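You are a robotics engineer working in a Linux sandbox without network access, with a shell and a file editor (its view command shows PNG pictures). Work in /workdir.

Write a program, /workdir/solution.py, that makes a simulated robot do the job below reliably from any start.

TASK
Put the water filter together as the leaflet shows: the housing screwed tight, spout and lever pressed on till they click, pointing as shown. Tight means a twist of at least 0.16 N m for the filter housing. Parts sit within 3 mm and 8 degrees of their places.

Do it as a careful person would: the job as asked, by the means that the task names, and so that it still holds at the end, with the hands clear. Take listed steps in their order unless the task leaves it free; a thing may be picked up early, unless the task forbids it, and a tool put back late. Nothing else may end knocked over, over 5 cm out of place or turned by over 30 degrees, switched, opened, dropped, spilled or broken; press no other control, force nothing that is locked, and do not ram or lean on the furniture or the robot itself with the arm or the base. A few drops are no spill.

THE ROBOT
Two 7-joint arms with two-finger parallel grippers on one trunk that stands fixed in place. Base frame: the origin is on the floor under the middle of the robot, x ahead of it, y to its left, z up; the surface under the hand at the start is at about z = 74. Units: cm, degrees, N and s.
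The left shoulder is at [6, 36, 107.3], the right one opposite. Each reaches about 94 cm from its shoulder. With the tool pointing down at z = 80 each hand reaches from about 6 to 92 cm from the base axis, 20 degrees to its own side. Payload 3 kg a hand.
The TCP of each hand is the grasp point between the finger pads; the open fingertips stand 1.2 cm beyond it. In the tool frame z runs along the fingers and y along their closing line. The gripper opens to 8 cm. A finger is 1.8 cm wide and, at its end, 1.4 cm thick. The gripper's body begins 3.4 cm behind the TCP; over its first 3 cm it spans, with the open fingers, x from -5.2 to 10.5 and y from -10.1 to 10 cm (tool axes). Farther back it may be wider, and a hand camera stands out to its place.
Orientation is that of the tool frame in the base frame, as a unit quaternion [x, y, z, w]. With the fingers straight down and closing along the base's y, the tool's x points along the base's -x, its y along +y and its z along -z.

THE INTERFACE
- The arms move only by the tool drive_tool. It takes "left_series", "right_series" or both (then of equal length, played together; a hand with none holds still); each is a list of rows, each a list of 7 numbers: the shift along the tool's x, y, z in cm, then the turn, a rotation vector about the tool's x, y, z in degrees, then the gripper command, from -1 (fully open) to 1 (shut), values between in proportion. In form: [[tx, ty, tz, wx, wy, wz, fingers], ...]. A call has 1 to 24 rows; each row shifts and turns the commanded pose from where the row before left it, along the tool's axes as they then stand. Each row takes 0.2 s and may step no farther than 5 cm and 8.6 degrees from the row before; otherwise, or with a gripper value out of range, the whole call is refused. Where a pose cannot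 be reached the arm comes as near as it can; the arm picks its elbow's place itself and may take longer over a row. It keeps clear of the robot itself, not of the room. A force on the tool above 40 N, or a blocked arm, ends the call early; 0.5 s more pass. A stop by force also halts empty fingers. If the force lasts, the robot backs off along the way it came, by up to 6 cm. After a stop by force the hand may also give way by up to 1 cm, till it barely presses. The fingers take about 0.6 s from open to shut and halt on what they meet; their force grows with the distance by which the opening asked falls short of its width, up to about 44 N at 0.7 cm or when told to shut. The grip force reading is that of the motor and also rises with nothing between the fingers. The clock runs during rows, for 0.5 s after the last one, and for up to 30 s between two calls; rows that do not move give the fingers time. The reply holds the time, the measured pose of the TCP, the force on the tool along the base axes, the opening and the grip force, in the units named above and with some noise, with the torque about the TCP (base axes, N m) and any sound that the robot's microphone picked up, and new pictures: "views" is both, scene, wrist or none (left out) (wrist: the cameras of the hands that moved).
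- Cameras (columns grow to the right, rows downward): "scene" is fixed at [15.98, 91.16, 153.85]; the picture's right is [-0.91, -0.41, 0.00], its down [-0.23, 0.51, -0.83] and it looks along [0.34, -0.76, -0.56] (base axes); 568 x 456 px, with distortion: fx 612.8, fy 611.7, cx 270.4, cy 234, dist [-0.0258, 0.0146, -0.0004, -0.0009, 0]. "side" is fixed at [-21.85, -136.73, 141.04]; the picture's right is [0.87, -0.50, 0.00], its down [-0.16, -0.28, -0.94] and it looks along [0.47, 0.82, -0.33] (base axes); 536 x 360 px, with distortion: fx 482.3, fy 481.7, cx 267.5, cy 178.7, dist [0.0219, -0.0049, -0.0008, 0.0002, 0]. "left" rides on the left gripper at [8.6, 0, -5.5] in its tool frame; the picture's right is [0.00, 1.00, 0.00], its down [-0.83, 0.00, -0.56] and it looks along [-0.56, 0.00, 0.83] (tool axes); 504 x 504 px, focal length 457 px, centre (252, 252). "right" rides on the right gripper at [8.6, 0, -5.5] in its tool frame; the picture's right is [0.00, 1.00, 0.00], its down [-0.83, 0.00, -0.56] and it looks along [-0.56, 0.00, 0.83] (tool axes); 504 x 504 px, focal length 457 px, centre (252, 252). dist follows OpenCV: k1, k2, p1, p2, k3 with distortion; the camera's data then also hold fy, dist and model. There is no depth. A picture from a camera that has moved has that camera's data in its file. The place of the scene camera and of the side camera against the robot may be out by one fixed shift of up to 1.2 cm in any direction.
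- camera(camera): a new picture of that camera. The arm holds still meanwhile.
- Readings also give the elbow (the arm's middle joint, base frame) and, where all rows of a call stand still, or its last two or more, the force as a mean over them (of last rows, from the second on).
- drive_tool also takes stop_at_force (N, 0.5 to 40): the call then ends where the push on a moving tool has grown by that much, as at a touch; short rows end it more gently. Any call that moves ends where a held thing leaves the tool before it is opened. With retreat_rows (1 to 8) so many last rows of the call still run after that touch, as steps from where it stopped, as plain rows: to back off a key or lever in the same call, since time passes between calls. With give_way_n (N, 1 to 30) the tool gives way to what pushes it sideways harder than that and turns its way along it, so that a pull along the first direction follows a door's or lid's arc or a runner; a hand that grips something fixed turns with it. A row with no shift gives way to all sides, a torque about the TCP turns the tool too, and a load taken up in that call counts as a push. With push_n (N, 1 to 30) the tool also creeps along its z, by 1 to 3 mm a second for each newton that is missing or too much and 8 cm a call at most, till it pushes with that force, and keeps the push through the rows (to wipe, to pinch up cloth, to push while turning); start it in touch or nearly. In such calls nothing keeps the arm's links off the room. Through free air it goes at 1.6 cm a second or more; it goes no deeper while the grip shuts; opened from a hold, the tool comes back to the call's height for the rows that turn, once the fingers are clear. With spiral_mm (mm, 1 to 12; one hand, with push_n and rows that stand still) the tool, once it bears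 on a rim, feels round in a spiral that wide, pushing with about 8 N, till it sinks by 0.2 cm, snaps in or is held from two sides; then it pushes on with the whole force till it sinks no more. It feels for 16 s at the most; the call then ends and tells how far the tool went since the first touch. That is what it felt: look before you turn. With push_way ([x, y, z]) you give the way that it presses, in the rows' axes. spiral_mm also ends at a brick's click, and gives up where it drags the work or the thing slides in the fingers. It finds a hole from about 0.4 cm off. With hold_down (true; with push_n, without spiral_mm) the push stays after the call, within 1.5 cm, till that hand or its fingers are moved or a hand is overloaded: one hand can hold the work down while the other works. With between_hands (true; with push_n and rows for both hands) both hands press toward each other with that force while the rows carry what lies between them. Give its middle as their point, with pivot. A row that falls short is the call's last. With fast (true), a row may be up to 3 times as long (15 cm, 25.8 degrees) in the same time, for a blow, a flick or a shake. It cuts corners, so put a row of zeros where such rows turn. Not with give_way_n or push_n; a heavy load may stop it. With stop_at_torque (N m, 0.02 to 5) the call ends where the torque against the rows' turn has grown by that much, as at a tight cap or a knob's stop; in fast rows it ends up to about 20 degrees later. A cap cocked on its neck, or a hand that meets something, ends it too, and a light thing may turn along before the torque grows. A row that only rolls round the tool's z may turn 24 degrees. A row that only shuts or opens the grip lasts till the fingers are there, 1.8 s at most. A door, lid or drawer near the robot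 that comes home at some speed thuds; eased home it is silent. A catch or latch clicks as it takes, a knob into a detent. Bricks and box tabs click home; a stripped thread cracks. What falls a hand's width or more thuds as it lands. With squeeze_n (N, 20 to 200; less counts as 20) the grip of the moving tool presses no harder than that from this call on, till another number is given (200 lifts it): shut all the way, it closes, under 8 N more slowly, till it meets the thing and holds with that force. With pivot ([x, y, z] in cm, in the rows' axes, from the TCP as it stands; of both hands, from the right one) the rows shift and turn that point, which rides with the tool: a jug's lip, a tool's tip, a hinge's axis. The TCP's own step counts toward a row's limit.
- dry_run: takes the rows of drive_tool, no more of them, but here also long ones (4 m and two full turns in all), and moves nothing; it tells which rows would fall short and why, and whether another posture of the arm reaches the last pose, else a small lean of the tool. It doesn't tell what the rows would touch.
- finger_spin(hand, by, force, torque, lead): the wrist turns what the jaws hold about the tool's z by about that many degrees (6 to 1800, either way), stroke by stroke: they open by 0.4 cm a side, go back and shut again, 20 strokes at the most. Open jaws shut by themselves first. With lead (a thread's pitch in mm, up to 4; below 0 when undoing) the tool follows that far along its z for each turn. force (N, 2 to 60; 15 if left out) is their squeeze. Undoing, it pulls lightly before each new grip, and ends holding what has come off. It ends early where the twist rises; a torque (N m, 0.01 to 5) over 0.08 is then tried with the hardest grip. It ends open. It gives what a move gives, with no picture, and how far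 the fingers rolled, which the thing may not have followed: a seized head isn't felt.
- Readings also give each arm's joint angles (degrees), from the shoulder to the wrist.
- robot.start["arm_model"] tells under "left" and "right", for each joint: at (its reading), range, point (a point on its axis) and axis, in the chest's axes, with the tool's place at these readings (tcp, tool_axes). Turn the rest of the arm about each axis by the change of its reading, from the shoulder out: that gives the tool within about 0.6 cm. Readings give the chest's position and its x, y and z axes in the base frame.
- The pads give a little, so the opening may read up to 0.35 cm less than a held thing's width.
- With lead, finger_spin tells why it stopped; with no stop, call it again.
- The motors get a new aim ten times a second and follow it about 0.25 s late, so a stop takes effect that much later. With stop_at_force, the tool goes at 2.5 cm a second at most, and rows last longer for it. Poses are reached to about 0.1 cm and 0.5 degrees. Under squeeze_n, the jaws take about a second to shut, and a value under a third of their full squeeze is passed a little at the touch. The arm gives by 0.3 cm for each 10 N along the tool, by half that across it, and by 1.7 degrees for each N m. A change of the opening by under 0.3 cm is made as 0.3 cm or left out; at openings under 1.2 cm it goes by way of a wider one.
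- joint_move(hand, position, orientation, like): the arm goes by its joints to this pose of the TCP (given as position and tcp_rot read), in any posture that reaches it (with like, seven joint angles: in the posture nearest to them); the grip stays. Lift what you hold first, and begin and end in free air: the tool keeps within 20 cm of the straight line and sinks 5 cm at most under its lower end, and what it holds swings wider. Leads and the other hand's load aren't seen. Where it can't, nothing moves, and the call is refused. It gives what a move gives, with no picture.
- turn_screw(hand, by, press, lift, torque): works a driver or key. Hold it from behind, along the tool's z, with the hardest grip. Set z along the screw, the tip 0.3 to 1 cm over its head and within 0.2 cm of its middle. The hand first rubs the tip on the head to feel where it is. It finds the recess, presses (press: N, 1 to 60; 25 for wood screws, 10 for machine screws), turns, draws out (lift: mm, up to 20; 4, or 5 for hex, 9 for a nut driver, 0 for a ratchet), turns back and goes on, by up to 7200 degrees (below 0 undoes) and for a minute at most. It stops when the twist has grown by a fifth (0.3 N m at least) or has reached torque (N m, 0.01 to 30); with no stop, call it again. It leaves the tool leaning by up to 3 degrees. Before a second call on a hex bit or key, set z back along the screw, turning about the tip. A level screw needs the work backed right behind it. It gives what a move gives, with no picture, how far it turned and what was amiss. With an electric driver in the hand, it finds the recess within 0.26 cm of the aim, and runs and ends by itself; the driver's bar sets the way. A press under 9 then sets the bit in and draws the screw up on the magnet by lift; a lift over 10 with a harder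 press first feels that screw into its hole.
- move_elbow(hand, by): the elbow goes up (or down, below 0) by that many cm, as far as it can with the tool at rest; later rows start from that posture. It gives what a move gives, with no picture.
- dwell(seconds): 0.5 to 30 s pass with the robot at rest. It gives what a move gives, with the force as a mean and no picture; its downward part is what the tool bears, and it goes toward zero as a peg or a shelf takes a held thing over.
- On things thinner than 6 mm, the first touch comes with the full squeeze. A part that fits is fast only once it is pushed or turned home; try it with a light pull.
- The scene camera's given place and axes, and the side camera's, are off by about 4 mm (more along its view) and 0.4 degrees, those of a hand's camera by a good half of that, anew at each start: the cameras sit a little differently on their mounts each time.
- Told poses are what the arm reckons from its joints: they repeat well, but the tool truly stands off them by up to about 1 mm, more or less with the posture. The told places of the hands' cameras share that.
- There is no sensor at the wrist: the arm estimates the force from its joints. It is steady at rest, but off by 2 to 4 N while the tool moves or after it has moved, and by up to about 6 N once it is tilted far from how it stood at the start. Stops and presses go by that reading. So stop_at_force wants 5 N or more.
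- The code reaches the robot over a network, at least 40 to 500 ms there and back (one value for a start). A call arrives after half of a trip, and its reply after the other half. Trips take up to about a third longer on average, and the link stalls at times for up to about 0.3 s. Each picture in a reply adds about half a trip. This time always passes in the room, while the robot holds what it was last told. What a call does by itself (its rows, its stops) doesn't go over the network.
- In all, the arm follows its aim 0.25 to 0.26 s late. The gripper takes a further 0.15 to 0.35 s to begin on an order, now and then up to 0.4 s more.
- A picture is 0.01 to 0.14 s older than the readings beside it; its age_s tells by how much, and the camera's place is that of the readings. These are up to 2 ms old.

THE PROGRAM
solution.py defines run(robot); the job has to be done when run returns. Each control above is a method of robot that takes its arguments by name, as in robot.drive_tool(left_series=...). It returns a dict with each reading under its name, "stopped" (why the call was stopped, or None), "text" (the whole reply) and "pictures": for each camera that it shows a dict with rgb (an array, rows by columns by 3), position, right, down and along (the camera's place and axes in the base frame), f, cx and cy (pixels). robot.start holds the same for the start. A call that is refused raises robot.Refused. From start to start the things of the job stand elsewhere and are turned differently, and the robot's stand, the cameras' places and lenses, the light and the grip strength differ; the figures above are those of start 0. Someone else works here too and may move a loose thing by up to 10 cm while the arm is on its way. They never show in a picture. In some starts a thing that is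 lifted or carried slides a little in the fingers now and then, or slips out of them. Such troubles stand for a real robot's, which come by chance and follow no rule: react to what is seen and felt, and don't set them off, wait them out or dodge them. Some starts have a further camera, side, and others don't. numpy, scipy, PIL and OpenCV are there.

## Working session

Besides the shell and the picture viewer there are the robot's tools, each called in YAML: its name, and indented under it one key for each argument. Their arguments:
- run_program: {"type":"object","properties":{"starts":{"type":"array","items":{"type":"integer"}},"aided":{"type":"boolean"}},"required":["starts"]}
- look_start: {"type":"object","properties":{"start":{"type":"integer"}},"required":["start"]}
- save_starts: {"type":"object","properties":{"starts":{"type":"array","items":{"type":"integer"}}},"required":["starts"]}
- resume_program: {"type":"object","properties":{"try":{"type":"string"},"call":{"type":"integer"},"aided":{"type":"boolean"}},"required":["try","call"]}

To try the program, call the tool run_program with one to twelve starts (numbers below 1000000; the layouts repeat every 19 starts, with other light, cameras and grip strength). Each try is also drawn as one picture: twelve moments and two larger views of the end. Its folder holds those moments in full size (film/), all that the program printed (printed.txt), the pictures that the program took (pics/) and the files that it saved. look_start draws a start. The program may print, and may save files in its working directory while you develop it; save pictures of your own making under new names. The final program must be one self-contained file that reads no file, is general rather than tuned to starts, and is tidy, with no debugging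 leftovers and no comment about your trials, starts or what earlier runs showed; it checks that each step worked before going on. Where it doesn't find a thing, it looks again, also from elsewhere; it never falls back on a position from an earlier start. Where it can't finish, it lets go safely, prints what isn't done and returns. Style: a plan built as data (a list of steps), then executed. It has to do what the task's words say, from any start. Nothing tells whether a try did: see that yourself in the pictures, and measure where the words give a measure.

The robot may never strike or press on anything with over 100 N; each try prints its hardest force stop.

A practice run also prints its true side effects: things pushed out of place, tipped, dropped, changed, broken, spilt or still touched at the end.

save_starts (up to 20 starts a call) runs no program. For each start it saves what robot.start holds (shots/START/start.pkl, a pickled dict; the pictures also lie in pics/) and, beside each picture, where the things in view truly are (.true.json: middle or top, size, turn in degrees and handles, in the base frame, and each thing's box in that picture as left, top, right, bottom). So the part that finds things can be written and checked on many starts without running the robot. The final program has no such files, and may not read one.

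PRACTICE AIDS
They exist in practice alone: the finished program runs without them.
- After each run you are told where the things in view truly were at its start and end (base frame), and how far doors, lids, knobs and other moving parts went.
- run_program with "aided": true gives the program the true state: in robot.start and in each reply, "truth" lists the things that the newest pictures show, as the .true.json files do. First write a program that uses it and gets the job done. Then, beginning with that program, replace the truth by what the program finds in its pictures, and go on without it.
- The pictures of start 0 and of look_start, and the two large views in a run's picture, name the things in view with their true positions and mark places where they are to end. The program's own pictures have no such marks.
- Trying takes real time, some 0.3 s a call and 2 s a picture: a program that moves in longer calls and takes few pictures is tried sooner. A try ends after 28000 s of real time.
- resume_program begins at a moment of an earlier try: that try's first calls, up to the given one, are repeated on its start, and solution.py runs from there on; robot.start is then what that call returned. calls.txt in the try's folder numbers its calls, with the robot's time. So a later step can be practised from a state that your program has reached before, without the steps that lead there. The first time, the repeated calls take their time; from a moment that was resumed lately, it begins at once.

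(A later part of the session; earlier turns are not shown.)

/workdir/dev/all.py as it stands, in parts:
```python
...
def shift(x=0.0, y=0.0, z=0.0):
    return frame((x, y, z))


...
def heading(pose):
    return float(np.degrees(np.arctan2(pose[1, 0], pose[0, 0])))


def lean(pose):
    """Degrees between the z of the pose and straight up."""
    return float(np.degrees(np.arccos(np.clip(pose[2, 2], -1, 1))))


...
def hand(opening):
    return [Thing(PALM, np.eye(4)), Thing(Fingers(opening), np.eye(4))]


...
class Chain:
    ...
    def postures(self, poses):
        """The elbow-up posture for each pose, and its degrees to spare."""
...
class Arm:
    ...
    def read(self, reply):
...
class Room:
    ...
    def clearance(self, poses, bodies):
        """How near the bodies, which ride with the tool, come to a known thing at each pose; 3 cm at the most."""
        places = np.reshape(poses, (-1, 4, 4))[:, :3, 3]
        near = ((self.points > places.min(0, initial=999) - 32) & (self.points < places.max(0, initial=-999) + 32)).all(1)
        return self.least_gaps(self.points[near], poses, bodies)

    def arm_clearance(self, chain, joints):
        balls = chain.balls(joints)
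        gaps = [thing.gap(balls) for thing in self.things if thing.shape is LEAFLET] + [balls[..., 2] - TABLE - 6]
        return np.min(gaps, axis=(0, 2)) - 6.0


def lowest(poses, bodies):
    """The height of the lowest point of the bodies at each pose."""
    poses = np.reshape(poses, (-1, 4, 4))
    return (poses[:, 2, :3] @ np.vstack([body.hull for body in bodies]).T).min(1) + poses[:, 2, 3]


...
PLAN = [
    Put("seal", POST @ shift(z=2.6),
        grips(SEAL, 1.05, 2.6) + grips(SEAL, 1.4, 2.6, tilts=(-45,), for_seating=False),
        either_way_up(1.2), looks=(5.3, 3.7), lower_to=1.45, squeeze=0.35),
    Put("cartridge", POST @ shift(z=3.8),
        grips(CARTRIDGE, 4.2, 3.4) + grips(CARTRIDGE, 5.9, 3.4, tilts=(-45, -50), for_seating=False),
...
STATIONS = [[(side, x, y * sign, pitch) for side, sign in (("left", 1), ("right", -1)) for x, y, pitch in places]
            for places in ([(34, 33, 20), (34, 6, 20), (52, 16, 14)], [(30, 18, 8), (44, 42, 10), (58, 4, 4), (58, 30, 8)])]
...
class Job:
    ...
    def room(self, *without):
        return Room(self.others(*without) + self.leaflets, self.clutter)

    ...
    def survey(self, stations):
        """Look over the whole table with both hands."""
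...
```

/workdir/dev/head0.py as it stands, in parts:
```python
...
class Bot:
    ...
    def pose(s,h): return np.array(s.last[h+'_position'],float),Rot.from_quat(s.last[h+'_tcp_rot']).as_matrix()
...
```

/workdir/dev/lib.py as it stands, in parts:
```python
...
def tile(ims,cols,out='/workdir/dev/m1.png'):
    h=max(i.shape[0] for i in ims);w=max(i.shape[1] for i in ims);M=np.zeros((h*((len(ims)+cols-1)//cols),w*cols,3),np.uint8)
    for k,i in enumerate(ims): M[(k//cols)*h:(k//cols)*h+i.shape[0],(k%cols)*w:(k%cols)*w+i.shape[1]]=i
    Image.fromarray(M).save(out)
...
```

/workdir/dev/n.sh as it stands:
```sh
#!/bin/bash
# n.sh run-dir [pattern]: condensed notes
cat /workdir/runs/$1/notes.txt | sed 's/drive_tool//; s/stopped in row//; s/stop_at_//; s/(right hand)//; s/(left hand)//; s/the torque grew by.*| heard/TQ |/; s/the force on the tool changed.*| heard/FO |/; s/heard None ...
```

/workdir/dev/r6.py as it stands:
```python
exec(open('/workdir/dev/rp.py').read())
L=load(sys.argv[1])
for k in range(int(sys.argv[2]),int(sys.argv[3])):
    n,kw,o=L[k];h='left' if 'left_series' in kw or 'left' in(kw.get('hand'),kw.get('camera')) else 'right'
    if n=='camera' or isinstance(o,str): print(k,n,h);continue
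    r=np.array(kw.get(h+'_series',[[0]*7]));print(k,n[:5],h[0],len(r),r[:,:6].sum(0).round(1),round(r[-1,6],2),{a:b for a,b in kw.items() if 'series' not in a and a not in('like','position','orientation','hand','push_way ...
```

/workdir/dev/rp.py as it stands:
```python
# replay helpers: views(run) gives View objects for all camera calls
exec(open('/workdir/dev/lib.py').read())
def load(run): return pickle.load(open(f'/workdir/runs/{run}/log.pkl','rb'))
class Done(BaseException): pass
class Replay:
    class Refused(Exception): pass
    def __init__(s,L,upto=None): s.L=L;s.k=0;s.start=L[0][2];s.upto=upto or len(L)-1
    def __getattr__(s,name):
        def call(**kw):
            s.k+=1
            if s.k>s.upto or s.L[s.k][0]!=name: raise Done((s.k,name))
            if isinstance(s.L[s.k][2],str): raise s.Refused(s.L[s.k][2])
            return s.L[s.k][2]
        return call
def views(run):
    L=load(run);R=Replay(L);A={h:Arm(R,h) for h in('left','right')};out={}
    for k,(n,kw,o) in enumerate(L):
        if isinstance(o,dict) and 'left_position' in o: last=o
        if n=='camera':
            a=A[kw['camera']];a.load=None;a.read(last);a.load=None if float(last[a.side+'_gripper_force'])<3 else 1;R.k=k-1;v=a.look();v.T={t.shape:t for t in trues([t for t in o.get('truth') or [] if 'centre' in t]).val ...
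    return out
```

View /workdir/dev/m1.png

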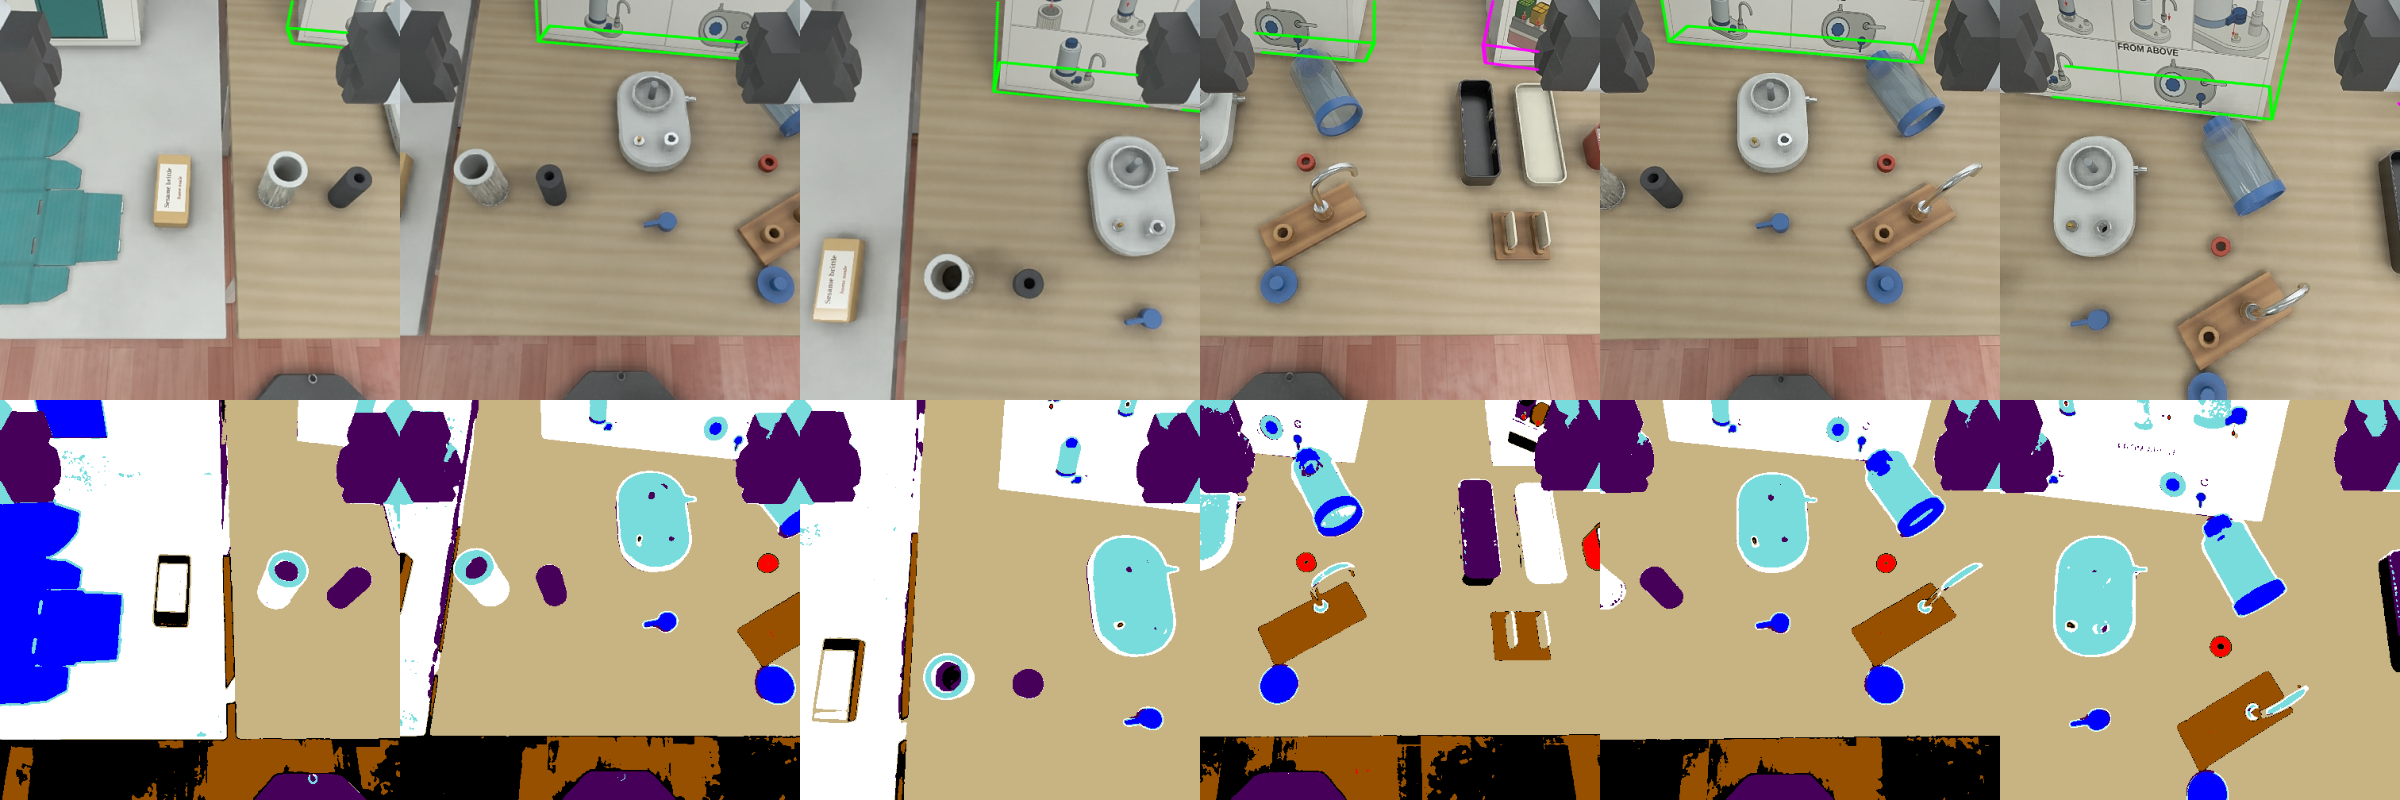

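```bash
cd /workdir/dev && cat > r1.py <<'E'
exec(open('/workdir/dev/rp.py').read())
L=load(sys.argv[1]);R=Replay(L);job=Job(R)
job.survey(STATIONS[0])
for n,t in job.things.items(): print(n,t.middle,lean(t.pose),heading(t.pose))
print(job.unsure)
step=PLAN[0];room=job.room('seal');pose=job.things['seal'].pose
for g in step.grips:
    tools=np.array([pose@e@g.tool for e in step.equals[:24]])
    for z in(0,3,6): print(room.clearance(shift(z=z)@tools,hand(4.4)).round(1))
    for h in job.arms:
        print(h,job.arms[h].chain.postures(tools)[1].round())
        print(room.arm_clearance(job.arms[h].chain,job.arms[h].chain.postures(tools)[0]).round())
    print(lowest(tools,hand(4.4)[1:])[:2],lowest(tools,hand(4.4)[:1])[:2])
E
python r1.py 027_start76; cat p1.py
```

```text
base [64.994 -2.142 75.522] 0.004258885936194609 -177.2426028130503
housing [ 68.394 -21.5    77.439] 90.00502888547923 -153.6619187677963
stand [ 48.827 -20.957  74.809] 0.004798866484373758 -59.56447898087535
sleeve [53.905 21.927 78.2  ] 0.010432370945487325 0.30738241984064135
cartridge [53.086 12.56  77.648] 0.012161351795489562 -0.12163679403860647
stopper [ 40.025 -17.124  75.417] 0.0014164166547319104 -0.03519360381002125
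lever [48.449 -3.027 74.935] 0.0018111732859771026 -176.66379681045726
seal [ 57.966 -18.923  74.602] 0.0005810185287386611 -0.03999413918077455
spout [ 50.328 -23.652  81.438] 2.9995829842858885 -60.05989567667298
set()
[ 0.2 -0.5 -0.9 -0.9 -0.9 -0.9 -0.9 -1.6 -2.1 -1.8 -1.4 -0.8 -0.7 -0.7 -0.4 -0.9 -0.9 -0.9 -0.9 -1.6 -2.1 -1.8 -1.4 -0.2]
[ 1.9 -0.4 -1.2 -0.7 -1.  -0.   0.7 -1.1 -1.2 -1.  -1.   0.2  2.1  1.7  0.5 -0.1 -0.1 -0.   0.7 -1.1 -1.2 -1.  -1.   0.2]
[ 2.7  0.7 -0.3 -0.6 -0.1  1.2  1.4 -0.5 -1.  -1.  -0.9  0.7  3.   2.3  1.5  1.2  1.3  1.2  1.4 -0.5 -1.  -1.  -0.9  0.7]
left [ 34.  34.  34.  25.  10. -90. -90.   3.  18.  33.  34.  34.  34.  34.  34.  34.  34.  34.  34.  34.  34.  34.  34.  34.]
[10. 10. 10. 10. 10. 10. 10. 10. 10. 10. 10. 10. 10. 10. 10. 10. 10. 10. 10. 10. 10. 10. 10. 10.]
right [ 54.  54.  54.  54.  54.  54.  54.  54.  54.  54.  54.  54.  52.  37.  22.   7. -90. -90.   6.  21.  36.  51.  54.  54.]
[10. 10. 10. 10. 10. 10. 10. 10. 10. 10. 10. 10. 10. 10. 10. 10. 10. 10. 10. 10. 10. 10. 10. 10.]
[74.152 74.152] [78.752 78.752]
[-2.1 -3.  -3.8 -3.9 -4.  -2.1 -2.2 -2.2 -1.4 -1.5 -1.5 -1.4 -1.4 -1.4 -1.4 -1.2 -1.2 -1.  -0.5 -0.1 -0.1 -1.  -1.4 -2.2]
[-2.2 -2.2 -2.2 -2.4 -2.2 -2.2 -2.2 -1.5 -1.2 -1.  -0.7 -0.5 -0.4 -1.  -1.  -1.  -0.8 -1.  -0.5  1.7  0.  -1.  -1.2 -1.8]
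[-1.2 -1.4 -0.9 -0.9 -1.3 -1.2 -1.2 -1.2 -0.9 -0.8 -1.2 -0.5 -0.8 -0.2  1.2  1.1  1.3  0.7  0.8  2.5  0.4 -1.  -0.9 -1.2]
left [  5.   3.   1.   0. -90. -90. -90. -90. -90. -90. -90. -90. -90. -90. -90.  22.  33.  36.  34.  26.  15.  12.  17.  29.]
[ 4.  4.  4.  4.  6.  7.  9. 11. 12. 13. 11. 10.  8.  7.  5.  4.  3.  3.  1. -2. -3. -2. -3.  1.]
right [-90. -90. -90.   0.  50.  59.  60.  58.  56.  53.  49.  46.  43.  34.  25.  17.   9.   4. -90. -90. -90. -90. -90. -90.]
[-3. -2. -2. -2.  9.  8.  7.  7.  7.  7.  8.  9.  9. 10. 10. 10.  9.  8.  6.  6.  6.  8.  8.  7.]
[74.13 74.13] [72.075 72.075]
t0=__import__('time').time()
exec(open('/workdir/dev/lib.py').read());print('import',time.time()-t0,"")
class R: pass
for s in range(int(sys.argv[1]),int(sys.argv[2])):
    r=R();r.start=pickle.load(open(f'/workdir/shots/{s}/start.pkl','rb'));J=Job(r);T=layout(s)
    lf=[t for f in glob.glob(f'/workdir/shots/{s}/pics/*.true.json')+glob.glob(f'/workdir/shots/{s+19}/pics/*.true.json') for t in json.load(open(f))['things'] if t['name']=='leaflet' and abs(t['centre'][1])<25]
    J.leaflets=[Thing(LEAFLET,frame(t['centre'][:2]+[74])@turn(Z,t['yaw']+90)@shift(-9.6)) for t in lf[:1]]
    for n,k in KINDS.items():
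        if k.shape in T: J.note(n,T[k.shape])
    if 'stand' in J.things: J.note('spout',Thing(SPOUT,J.things['stand'].pose@IN_STAND))
    J.top=(GROUND[...,0]>J.things['base'].middle[0]-28)&(GROUND[...,1]<35);out=[];t0=time.time()
    for st in PLAN:
        if not isinstance(st,Put): J.things['housing']=J.things['housing'].moved(shift(z=-.8));continue
        if st.part not in J.things: out.append(st.part+' ?');J.note(st.part,Thing(KINDS[st.part].shape,J.seat_of(st)));continue
        for k in range(3):
            try:
                t=J.things[st.part];A=list(J.arms.values());seat=raised(J.seat_of(st),st.let_go_at)
                leg=plan_leg(A,st,t.pose,seat,J.stops(st.part,t.middle),J.room(st.part));w=leg.worth
                a=leg.arm;a.aim=raised(leg.start@leg.grip.tool,2.2);a.joints=a.chain.postures([a.aim])[0][0];a.width=leg.grip.width;t=J.things.pop(st.part);a.load=Thing(t.shape,inverse(leg.grip.tool));a.grip=leg.grip
                leg=plan_leg(A,st,a.held.pose,seat,J.stops(st.part,t.middle),J.room(st.part));fin=leg.to_seat
            except Trouble as e: out.append('FAIL '+str(e));J.note(st.part,Thing(KINDS[st.part].shape,J.seat_of(st)));[setattr(a,'load',None) for a in A];break
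            p=way_by_rows(a,raised(leg.end,st.looks[0]-st.let_go_at if fin else 2)@leg.grip.tool,J.room())
            out.append(f"{st.part[:4]}{'' if fin else '>'} {a.side[0]}{w:.1f} t{np.degrees(np.arctan2(leg.grip.tool[2,0],-leg.grip.tool[2,2])):.0f} "+('NOWAY' if p is None else f'{len(p)}r z{max(lowest(p,[a.load]))-74:.0f}'));J.note(st.part,Thing(t.shape,leg.end));a.load=None
            if fin: break
    print(s,' | '.join(out),round(time.time()-t0,1))
```

```bash
cd /workdir/dev && cat > r8.py <<'E'
exec(open('/workdir/dev/rp.py').read())
ims=[]
for a in sys.argv[1:]:
    r,ks=a.split(':');V=views(r);print(r,list(V))
    for k in ks.split(','):
        k=min(V,key=lambda j:abs(j-int(k)));im=np.ascontiguousarray(V[k].rgb[::-1,::-1]);cv2.putText(im,f'{r[-3:]}:{k}',(5,495),0,.7,(255,255,0),2);ims.append(im)
tile(ims,4)
E
python r8.py 027_start73:121,125,128,32 027_start69:44,46,55 027_start62:203; python r6.py 027_start73 24 37;  python r6.py 027_start69 38 57; ./n.sh 027_start69 'load|note base' 150 | tail -16
```

```text
027_start73 [5, 7, 9, 12, 14, 16, 20, 25, 27, 30, 36, 40, 42, 44, 47, 53, 59, 64, 66, 69, 74, 79, 84, 86, 89, 95, 100, 105, 107, 110, 115, 121, 126, 128]
027_start69 [4, 6, 8, 11, 13, 15, 19, 28, 30, 34, 39, 41, 44, 50, 53]
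027_start62 [4, 6, 8, 11, 13, 15, 20, 28, 30, 34, 39, 41, 44, 49, 54, 59, 61, 64, 69, 75, 80, 82, 85, 91, 96, 101, 103, 106, 111, 117, 122, 125, 135, 140, 142, 145, 150, 183, 189, 194, 201, 203]
24 drive r 3 [ 0.   0.  -2.2  0.   0.   0. ] 0.44 {} [39.28, 17.12, 77.57] l 0.2 J  F [1.1, 0.2, 0.4] w 2.35  
25 camera right
26 drive r 12 [-17.6 -16.6  -5.7  -0.1  -0.5   5.9] 0.44 {} [60.01, 4.6, 83.34] l 0.3 J  F [1.0, 0.1, 0.9] w 2.35  
27 camera right
28 drive r 1 [-0.2  0.1  0.5 -0.1 -0.2  0. ] 0.44 {} [60.19, 4.74, 82.89] l 0.3 J  F [1.6, -0.4, 1.1] w 2.35  
29 drive r 5 [ 0.  -0.   1.2 -0.   0.   0. ] 0.44 {'stop_at_force': 6} [60.18, 4.79, 81.66] l 0.3 J  F [2.3, -0.3, 0.9] w 2.35  
30 camera right
31 drive r 1 [ 0.1 -0.1  0.1 -0.2 -0.3  0. ] 0.44 {} [60.16, 4.71, 81.68] l 0.8 J  F [2.2, 0.3, 0.7] w 2.35  
32 drive r 12 [ 0.  -0.   2.1  0.   0.  -0. ] 0.44 {'stop_at_force': 6} [60.19, 4.69, 80.78] l 0.7 J  F [2.0, 0.6, 0.7] w 2.35 stopped in row 7 (right hand): the force on the tool changed 
33 drive r 3 [0. 0. 0. 0. 0. 0.] 0.44 {'push_n': 8, 'spiral_mm': 4} [60.12, 4.69, 79.81] l 1.2 J  F [1.9, 0.5, 1.1] w 2.5 stopped in row 3 (right hand): it sank and bears again, or i 
34 drive r 3 [-0.1  0.  -4.   0.   0.   0. ] 0.44 {} [60.16, 4.62, 83.77] l 1.2 J  F [0.7, -1.5, -7.7] w 2.58  
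35 drive r 3 [-0.   0.1  0.5  0.3  0.4  0.2] 0.44 {} [60.29, 4.79, 83.65] l 0.9 J  F [1.0, -0.1, 1.3] w 2.58  
36 camera right
38 drive l 3 [ 0.  -0.  -2.2  0.   0.   0. ] 0.44 {} [52.88, 14.23, 77.55] l 0.3 J  F [-1.5, 2.1, -0.6] w 2.4  
39 camera left
40 drive l 8 [-11.8  -5.5  -5.7  -0.2  -0.1  -2.6] 0.44 {} [54.21, 1.2, 83.16] l 0.6 J  F [-0.4, 3.5, 0.5] w 2.4  
41 camera left
42 drive l 1 [ 0.  -0.1  0.5 -0.1 -0.6 -0. ] 0.44 {} [54.13, 1.26, 82.7] l 0.6 J  F [-2.9, 1.1, -0.3] w 2.4  
43 drive l 4 [ 0. -0.  1.  0. -0.  0.] 0.44 {'stop_at_force': 6} [54.18, 1.24, 81.7] l 0.6 J  F [1.8, 0.7, 0.0] w 2.4  
44 camera left
45 drive l 1 [-0.  -0.   0.2 -0.5  0.   0. ] 0.44 {} [54.15, 1.14, 81.5] l 1.2 J  F [-0.8, 2.8, 0.9] w 2.4  
46 drive l 12 [ 0.  -0.   2.1  0.  -0.  -0. ] 0.44 {'stop_at_force': 6} [54.22, 1.05, 80.71] l 1.2 J  F [-3.5, 0.9, -2.4] w 2.38 stopped in row 7 (left hand): the force on the tool changed  
47 drive l 3 [0. 0. 0. 0. 0. 0.] 0.44 {'push_n': 8, 'spiral_mm': 4} [54.2, 1.14, 80.09] l 0.9 J  F [0.5, 1.1, -1.2] w 2.54 stopped in row 3 (left hand): it sank and bears again, or is 
48 drive l 3 [-0.  0. -4.  0.  0.  0.] 0.44 {} [54.26, 1.17, 84.08] l 0.8 J  F [-0.1, 1.8, -0.6] w 2.54  
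49 drive l 3 [ 0.  -0.   0.8 -0.1  0.1 -0.6] 0.44 {} [54.26, 1.13, 83.21] l 0.8 J  F [-0.4, 2.4, -0.4] w 2.54  
50 camera left
51 drive l 2 [  0.1  -0.1   0.5   0.2 -12.5   0.4] 0.44 {} [54.16, 1.19, 82.77] l 12.9 J  F [-1.0, 2.9, -1.1] w 2.54  
52 drive l 5 [ 0.3 -0.   1.3 -0.   0.   0. ] 0.44 {'stop_at_force': 6} [54.15, 1.19, 81.45] l 12.9 J  F [-0.7, 2.1, -0.5] w 2.54  
53 camera left
54 drive l 1 [ 0.   0.   0.2  0.1 -0.2 -0. ] 0.44 {} [54.14, 1.19, 81.22] l 12.9 J  F [-2.1, 2.1, -0.8] w 2.54  
55 drive l 12 [ 0.5 -0.   2.1  0.   0.  -0. ] 0.44 {'stop_at_force': 6} [54.14, 1.2, 80.79] l 12.9 J  F [-1.4, 2.4, -0.1] w 2.54 stopped in row 4 (left hand): the force on the tool changed  
56 drive l 3 [0. 0. 0. 0. 0. 0.] 0.44 {'push_n': 8, 'spiral_mm': 4} [54.1, 1.2, 80.2] l 13.7 J  F [-1.5, 1.3, 0.4] w 2.53 stopped in row 3 (left hand): it sank and bears again, or is 
 15   22.1   note base [57.42  2.43 76.9 ] h2.1 l0.0 ERR [0.02 0.13 0.  ] Y 2.0 tilt 0 sup 0.54 score 1.39
 30   63.3   note base [57.48  2.36 76.9 ] h2.3 l0.0 ERR [0.08 0.06 0.  ] Y 2.0 tilt 0 sup 0.66 score 1.60
 39   79.7   load seal [52.85 14.25 76.82] h-60.3 l0.2 ERR [-0.05 -0.05  0.02] Y 87.0 tilt 2 sup 1.45 w 2.4 inhand [0.09 0.   1.36]
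 41   83.4   note base [57.38  2.25 76.9 ] h2.1 l0.0 ERR [-0.02 -0.05  0.  ] Y 2.0 tilt 0 sup 0.46 score 0.38
 41   83.4   load seal [54.19  1.24 82.39] h-58.1 l0.6 ERR [-0.01 -0.06 -0.01] Y 90.0 tilt 2 sup 1.59 w 2.4 inhand [ 0.09 -0.    1.36]
 44   87.0   note base [57.41  2.24 76.9 ] h2.1 l0.0 ERR [ 0.01 -0.06  0.  ] Y 2.0 tilt 0 sup 0.49 score 0.57
 44   87.0   load seal [54.16  1.28 80.95] h-58.3 l0.5 ERR [ 0.06 -0.02  0.05] Y 90.0 tilt 2 sup 1.55 w 2.4 inhand [ 0.09 -0.01  1.36]
 50  100.5   note base [57.34  2.31 76.9 ] h1.5 l0.0 ERR [ 0.04 -0.09  0.  ] Y 2.0 tilt 0 sup 0.49 score -0.30
 50  100.5   load seal [54.1   1.36 82.83] h-58.0 l12.5 ERR [-0.1   0.16  0.13] Y 89.0 tilt 12 sup 1.51 w 2.54 inhand [ 0.42 -0.01  1.  ]
 53  104.5   note base [57.33  2.3  76.9 ] h1.5 l0.0 ERR [ 0.03 -0.1   0.  ] Y 2.0 tilt 0 sup 0.47 score 0.29
 53  104.5   load seal [54.03  1.32 80.98] h-58.4 l0.3 ERR [-0.07  0.12  0.08] Y 89.0 tilt 0 sup 1.56 w 2.54 inhand [ 0.43 -0.01  0.99]
```

View /workdir/dev/m1.png

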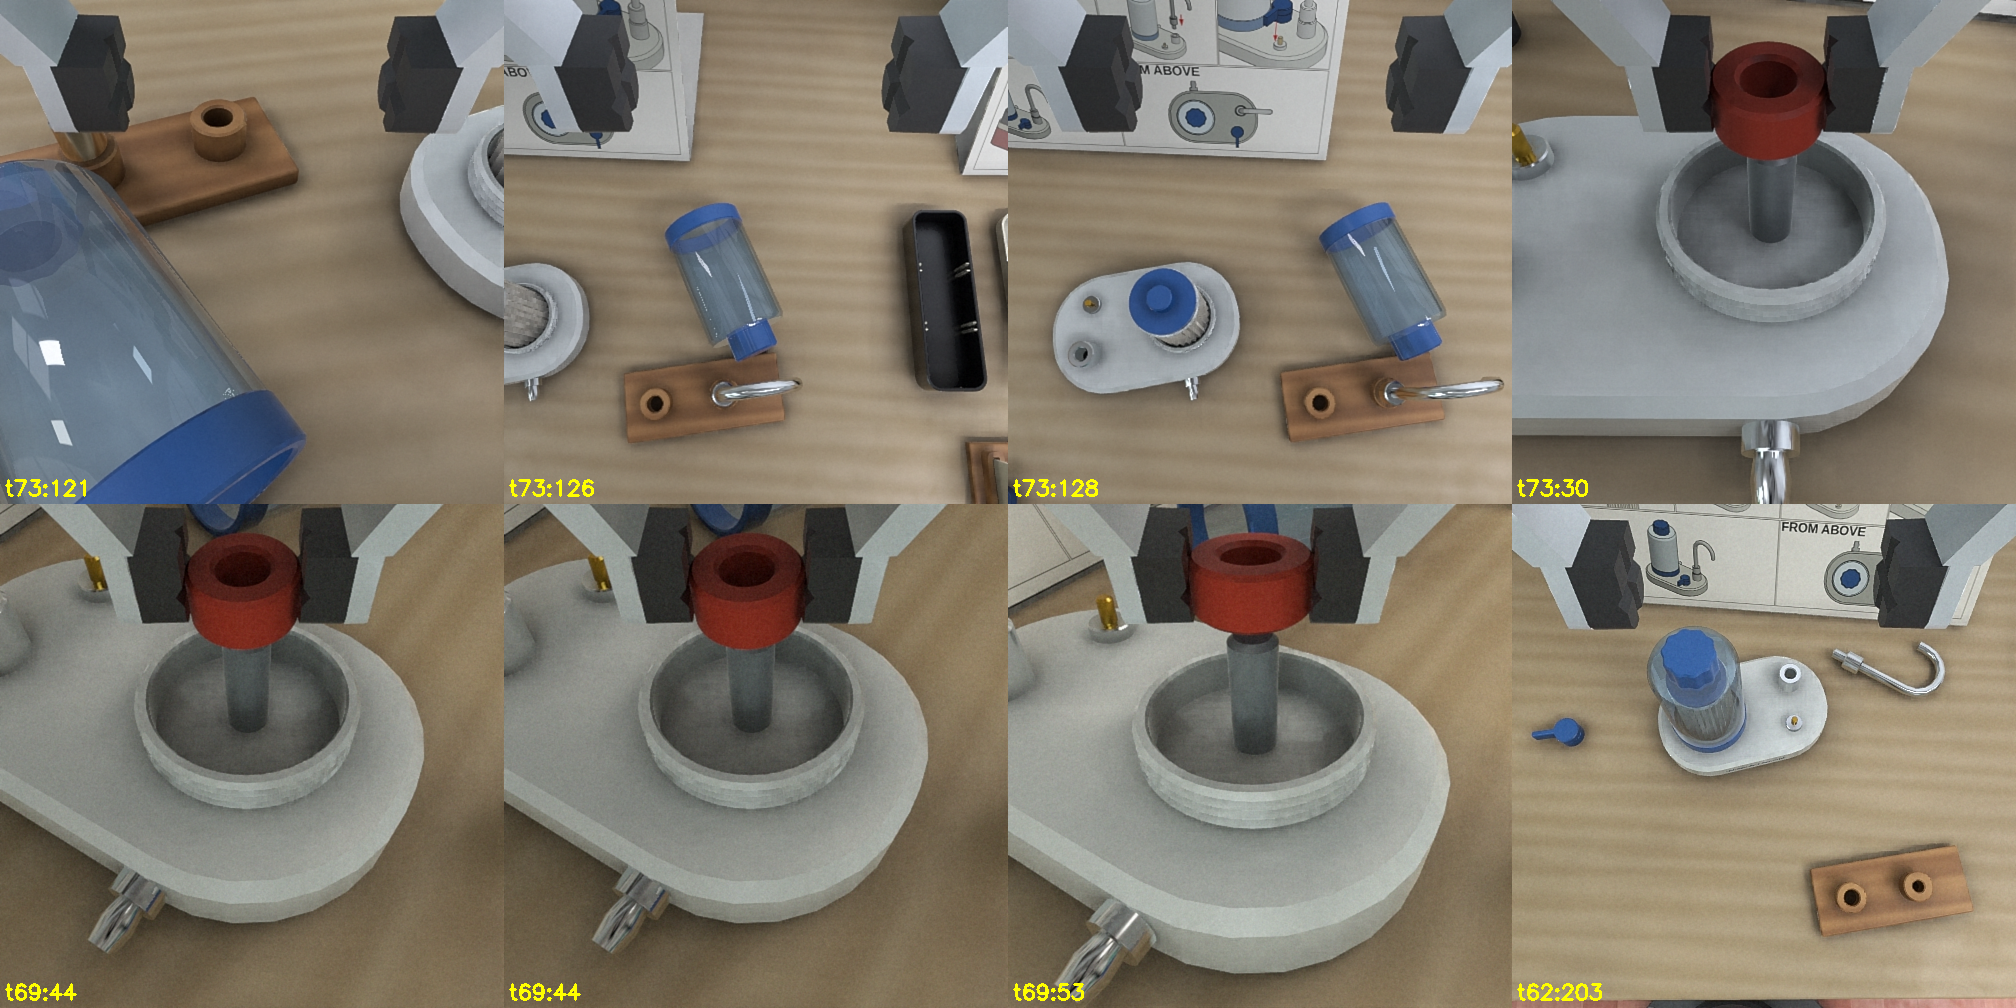

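```bash
cd /workdir/dev && for s in 62 67 70 71 72 74 75 77; do echo "== $s"; ./n.sh 027_start$s . 400 | sed -n '/TAKE seal/,/TAKE cartridge/p' | grep -E '\*|CHECK|note seal|TROUBLE' | sed 's/T \[[^]]*\]//; s/j7.*seal/seal/; s/stopped//' | cut -c1-200 | tail -4; done; echo; ./n.sh 027_start67 . 400 | sed -n '/TAKE lever/,$p' | sed 's/T \[[^]]*\]//; s/j7.*lever/lever/' | grep -v MOVED | cut -c1-170 | head -50
```

```text
== 62
 37   68.3   note seal [52.55 25.32 74.6 ] h-135.1 l0.0 ERR [ 0.05  0.02 -0.  ] Y -6.0 tilt 0 sup 0.75 score 1.57
 46   81.7   note seal [53.97 -2.05 78.64] h-136.7 l0.0 ERR [ 0.07 -0.05 -2.36] Y -1.0 tilt 1 sup 0.18 score 0.60
 49   84.6 CHECK_SEAT
 49   84.6   note seal [53.98 -2.05 77.12] h-76.4 l0.1 ERR [-0.02 -0.05 -0.08] Y -1.0 tilt 0 sup 0.59 score 1.10
== 67
 24   49.7   note seal [58.6  20.82 74.6 ] h45.0 l0.0 ERR [-0.    0.02 -0.  ] Y 152.0 tilt 0 sup 0.61 score 1.43
 33   62.9   note seal [63.9   2.57 78.66] h49.4 l0.0 ERR [-0.   -0.03 -2.24] Y 156.0 tilt 0 sup 0.11 score 0.36
 36   65.9 CHECK_SEAT
 36   65.9   note seal [63.96  2.55 77.15] h139.7 l0.1 ERR [ 0.06  0.05 -0.05] Y 156.0 tilt 0 sup 0.51 score 1.05
== 70
 32   59.9    *  {'push_n': 8, 'spiral_mm': 4} |  3 : it sank and bears again, or is held fro |  z 79.02 F [-1.0, 0.0, 1.2]  w 2.5 seal [-3.3  0.   4.4] y2 t5
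 32   59.9   note seal [56.55 -2.12 78.27] h11.2 l0.7 ERR [-0.05 -0.02 -2.73] Y 86.0 tilt 0 sup 0.19 score 0.58
 35   62.6 CHECK_SEAT
 35   62.6   note seal [56.58 -2.17 77.17] h85.7 l0.1 ERR [-0.02  0.03 -0.03] Y 87.0 tilt 0 sup 0.50 score 1.01
== 71
 34   67.4   note seal [ 41.13 -12.24  74.59] h-15.3 l0.0 ERR [ 0.03 -0.04 -0.01] Y -52.0 tilt 0 sup 0.70 score 1.55
 43   80.4   note seal [51.95 -4.9  78.65] h-7.1 l0.0 ERR [ 0.05 -0.   -2.35] Y -50.0 tilt 1 sup 0.14 score 0.53
 46   83.5 CHECK_SEAT
 46   83.5   note seal [52.   -4.9  77.14] h-97.2 l0.1 ERR [ 0.1   0.   -0.06] Y -51.0 tilt 0 sup 0.52 score 1.07
== 72
 23   48.4   note seal [37.56 -8.69 74.59] h-165.2 l0.0 ERR [ 0.06  0.01 -0.01] Y -179.0 tilt 0 sup 0.62 score 1.46
 32   63.3   note seal [66.93 -1.15 78.65] h-165.3 l0.0 ERR [ 0.13  0.05 -2.25] Y 180.0 tilt 0 sup 0.13 score 0.13
 35   66.4 CHECK_SEAT
 35   66.4   note seal [66.91 -1.18 77.17] h-179.8 l0.1 ERR [ 0.01  0.02 -0.03] Y 180.0 tilt 0 sup 0.51 score 1.02
== 74
 21   48.8   note seal [46.75 11.01 74.59] h165.1 l0.0 ERR [ 0.15 -0.09 -0.01] Y -167.0 tilt 0 sup 0.69 score 1.52
 30   64.1   note seal [ 56.53 -10.14  78.65] h160.6 l0.0 ERR [ 0.13 -0.14 -2.25] Y -173.0 tilt 1 sup 0.16 score 0.54
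 33   67.3 CHECK_SEAT
 33   67.3   note seal [ 56.53 -10.16  77.15] h-63.6 l0.1 ERR [ 0.13 -0.06 -0.05] Y -174.0 tilt 0 sup 0.54 score 1.08
== 75
 33   75.8    *  {'push_n': 8, 'spiral_mm': 4}  |  z 78.98 F [-0.8, 3.5, 11.6]  w 2.52 seal [-3.3  0.1  4.5] y-103 t1
 33   75.8   note seal [55.22 -9.09 78.23] h-90.3 l0.9 ERR [-0.98  0.31 -2.77] Y -96.0 tilt 2 sup 0.12 score 0.51
 36   79.2 CHECK_SEAT
 36   79.2 TROUBLE in check_seat the base is not where it was
== 77
 22   45.8   note seal [37.22 25.79 74.59] h75.0 l0.0 ERR [-0.08 -0.01 -0.01] Y -2.0 tilt 0 sup 0.65 score 1.47
 31   59.6   note seal [54.12  8.35 78.65] h66.1 l0.0 ERR [ 0.02 -0.05 -2.25] Y -9.0 tilt 0 sup 0.13 score 0.51
 34   62.7 CHECK_SEAT
 34   62.7   note seal [54.11  8.36 77.12] h-115.4 l0.1 ERR [-0.09 -0.04 -0.08] Y -9.0 tilt 0 sup 0.52 score 1.05

203  378.7 TAKE lever right tilt 15 worth 4.6
212  398.1   note lever [44.54  4.43 74.91] h119.6 l0.1 ERR [-0.06 -0.07  0.01] Y 120.0 tilt 0 sup 0.54 score 1.26
214  399.4   load lever [44.52  4.39 77.15] h119.5 l0.2 ERR [-0.08 -0.11  0.05] Y 119.0 tilt 0 sup 1.43 w 2.4 inhand [-0.35 -0.02  1.6 ]
214  399.4 SEAT
216  405.0   note base [60.82  3.97 76.91] h136.6 l0.0 ERR [-0.08 -0.13  0.01] Y 137.0 tilt 0 sup 0.46 score 0.66
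216  405.0   load lever [60.63 10.58 81.88] h137.1 l0.1 ERR [-0.07 -0.12  0.08] Y 137.0 tilt 0 sup 1.43 w 2.4 inhand [-0.36 -0.01  1.6 ]
218  408.3   SLID lever [-0.3   0.09  0.06] tilt 3 z 79.5 w 2.39
219  408.3   note base [60.87  3.98 76.91] h136.7 l0.0 ERR [-0.03 -0.12  0.01] Y 137.0 tilt 0 sup 0.42 score 0.66
219  408.3   load lever [60.75 10.46 79.54] h136.8 l0.8 ERR [ 0.05 -0.24  0.04] Y 141.0 tilt 3 sup 1.44 w 2.39 inhand [-0.46 -0.03  1.6 ]
221  411.6 CLICK
222  416.4    *  {'force': 26} |  20 : FO  z 78.98 F [-1.0, 3.3, -0.4]  w 2.4 lever [ 4.7 -3.7  4.2] y5 t13
223  421.6   SLID lever [ 0.33 -0.01 -0.14] tilt 13 z 78.1 w 2.4
223  421.6    *  {'force': 34} |  23 : FO  z 78.73 F [-1.8, 2.6, 0.3]  w 2.4 lever [ 4.5 -3.8  4.1] y4 t13
223  421.6 TROUBLE in click the lever does not click
224  423.1 SEAT
225  426.1   SLID lever [ 0.03  0.03 -0.26] tilt 1 z 82.3 w 2.4
226  426.1 TROUBLE in seat the base is not where it was
227  428.6 LOOK_FOR
232  434.3   note base [58.41  5.12 76.9 ] h123.5 l0.0 ERR [-0.09  0.02 -0.  ] Y 124.0 tilt 0 sup 0.34 score 1.05
232  434.3 SET_DOWN
235  446.9   load lever [43.07 17.96 76.88] h-179.5 l0.4 ERR [ 0.07  0.16 -0.42] Y -174.0 tilt 1 sup 1.44 w 2.4 inhand [-0.55 -0.01  1.6 ]
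237  451.3   note lever [43.05 17.81 74.6 ] h-180.0 l0.0 ERR [ 0.05  0.01 -2.7 ] Y -174.0 tilt 1 sup 0.17 score 0.62
239  454.5 TAKE lever right tilt 15 worth 4.4
247  467.1   note lever [42.95 17.72 74.61] h-174.9 l0.0 ERR [-0.05  0.02 -0.29] Y -175.0 tilt 0 sup 0.56 score 1.35
248  468.4   SLID lever [ 0.09  0.03 -0.28] tilt 0 z 77.1 w 2.4
249  468.4   load lever [42.88 17.76 76.76] h-174.9 l0.3 ERR [-0.02  0.06 -0.34] Y -175.0 tilt 0 sup 1.52 w 2.4 inhand [-0.46  0.    1.76]
249  468.4 SEAT
251  474.2   note base [58.42  4.95 76.9 ] h123.1 l0.0 ERR [-0.08 -0.15 -0.  ] Y 124.0 tilt 0 sup 0.41 score 0.61
251  474.2   load lever [59.74 11.4  81.85] h123.7 l0.2 ERR [ 0.04  0.   -0.35] Y 124.0 tilt 0 sup 1.52 w 2.4 inhand [-0.46  0.    1.76]
254  477.6   note base [58.48  4.97 76.9 ] h123.4 l0.0 ERR [-0.02 -0.13 -0.  ] Y 124.0 tilt 0 sup 0.45 score 0.68
254  477.6   load lever [59.76 11.2  79.67] h122.9 l0.2 ERR [ 0.06  0.   -0.33] Y 123.0 tilt 0 sup 1.56 w 2.4 inhand [-0.45  0.    1.75]
256  480.7 CLICK
257  486.2    *  {'force': 26}  | heard snap z 78.61 F [-5.4, -0.6, 16.0]  w 2.4 lever [ 4.5 -3.7  4. ] y0 t0
257  486.2   note lever [59.8  11.23 76.88] h123.4 l0.0 ERR [ 0.1   0.03 -3.12] Y 123.0 tilt 0 sup 0.22 score 0.55
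260  490.1 CHECK_SEAT
260  490.1   note base [58.45  5.   76.9 ] h123.3 l0.0 ERR [-0.05 -0.1  -0.  ] Y 124.0 tilt 0 sup 0.47 score 0.55
260  490.1   note lever [59.74 11.31 77.89] h123.3 l0.2 ERR [-0.06 -0.09 -0.11] Y 124.0 tilt 0 sup 0.48 score 1.24
```

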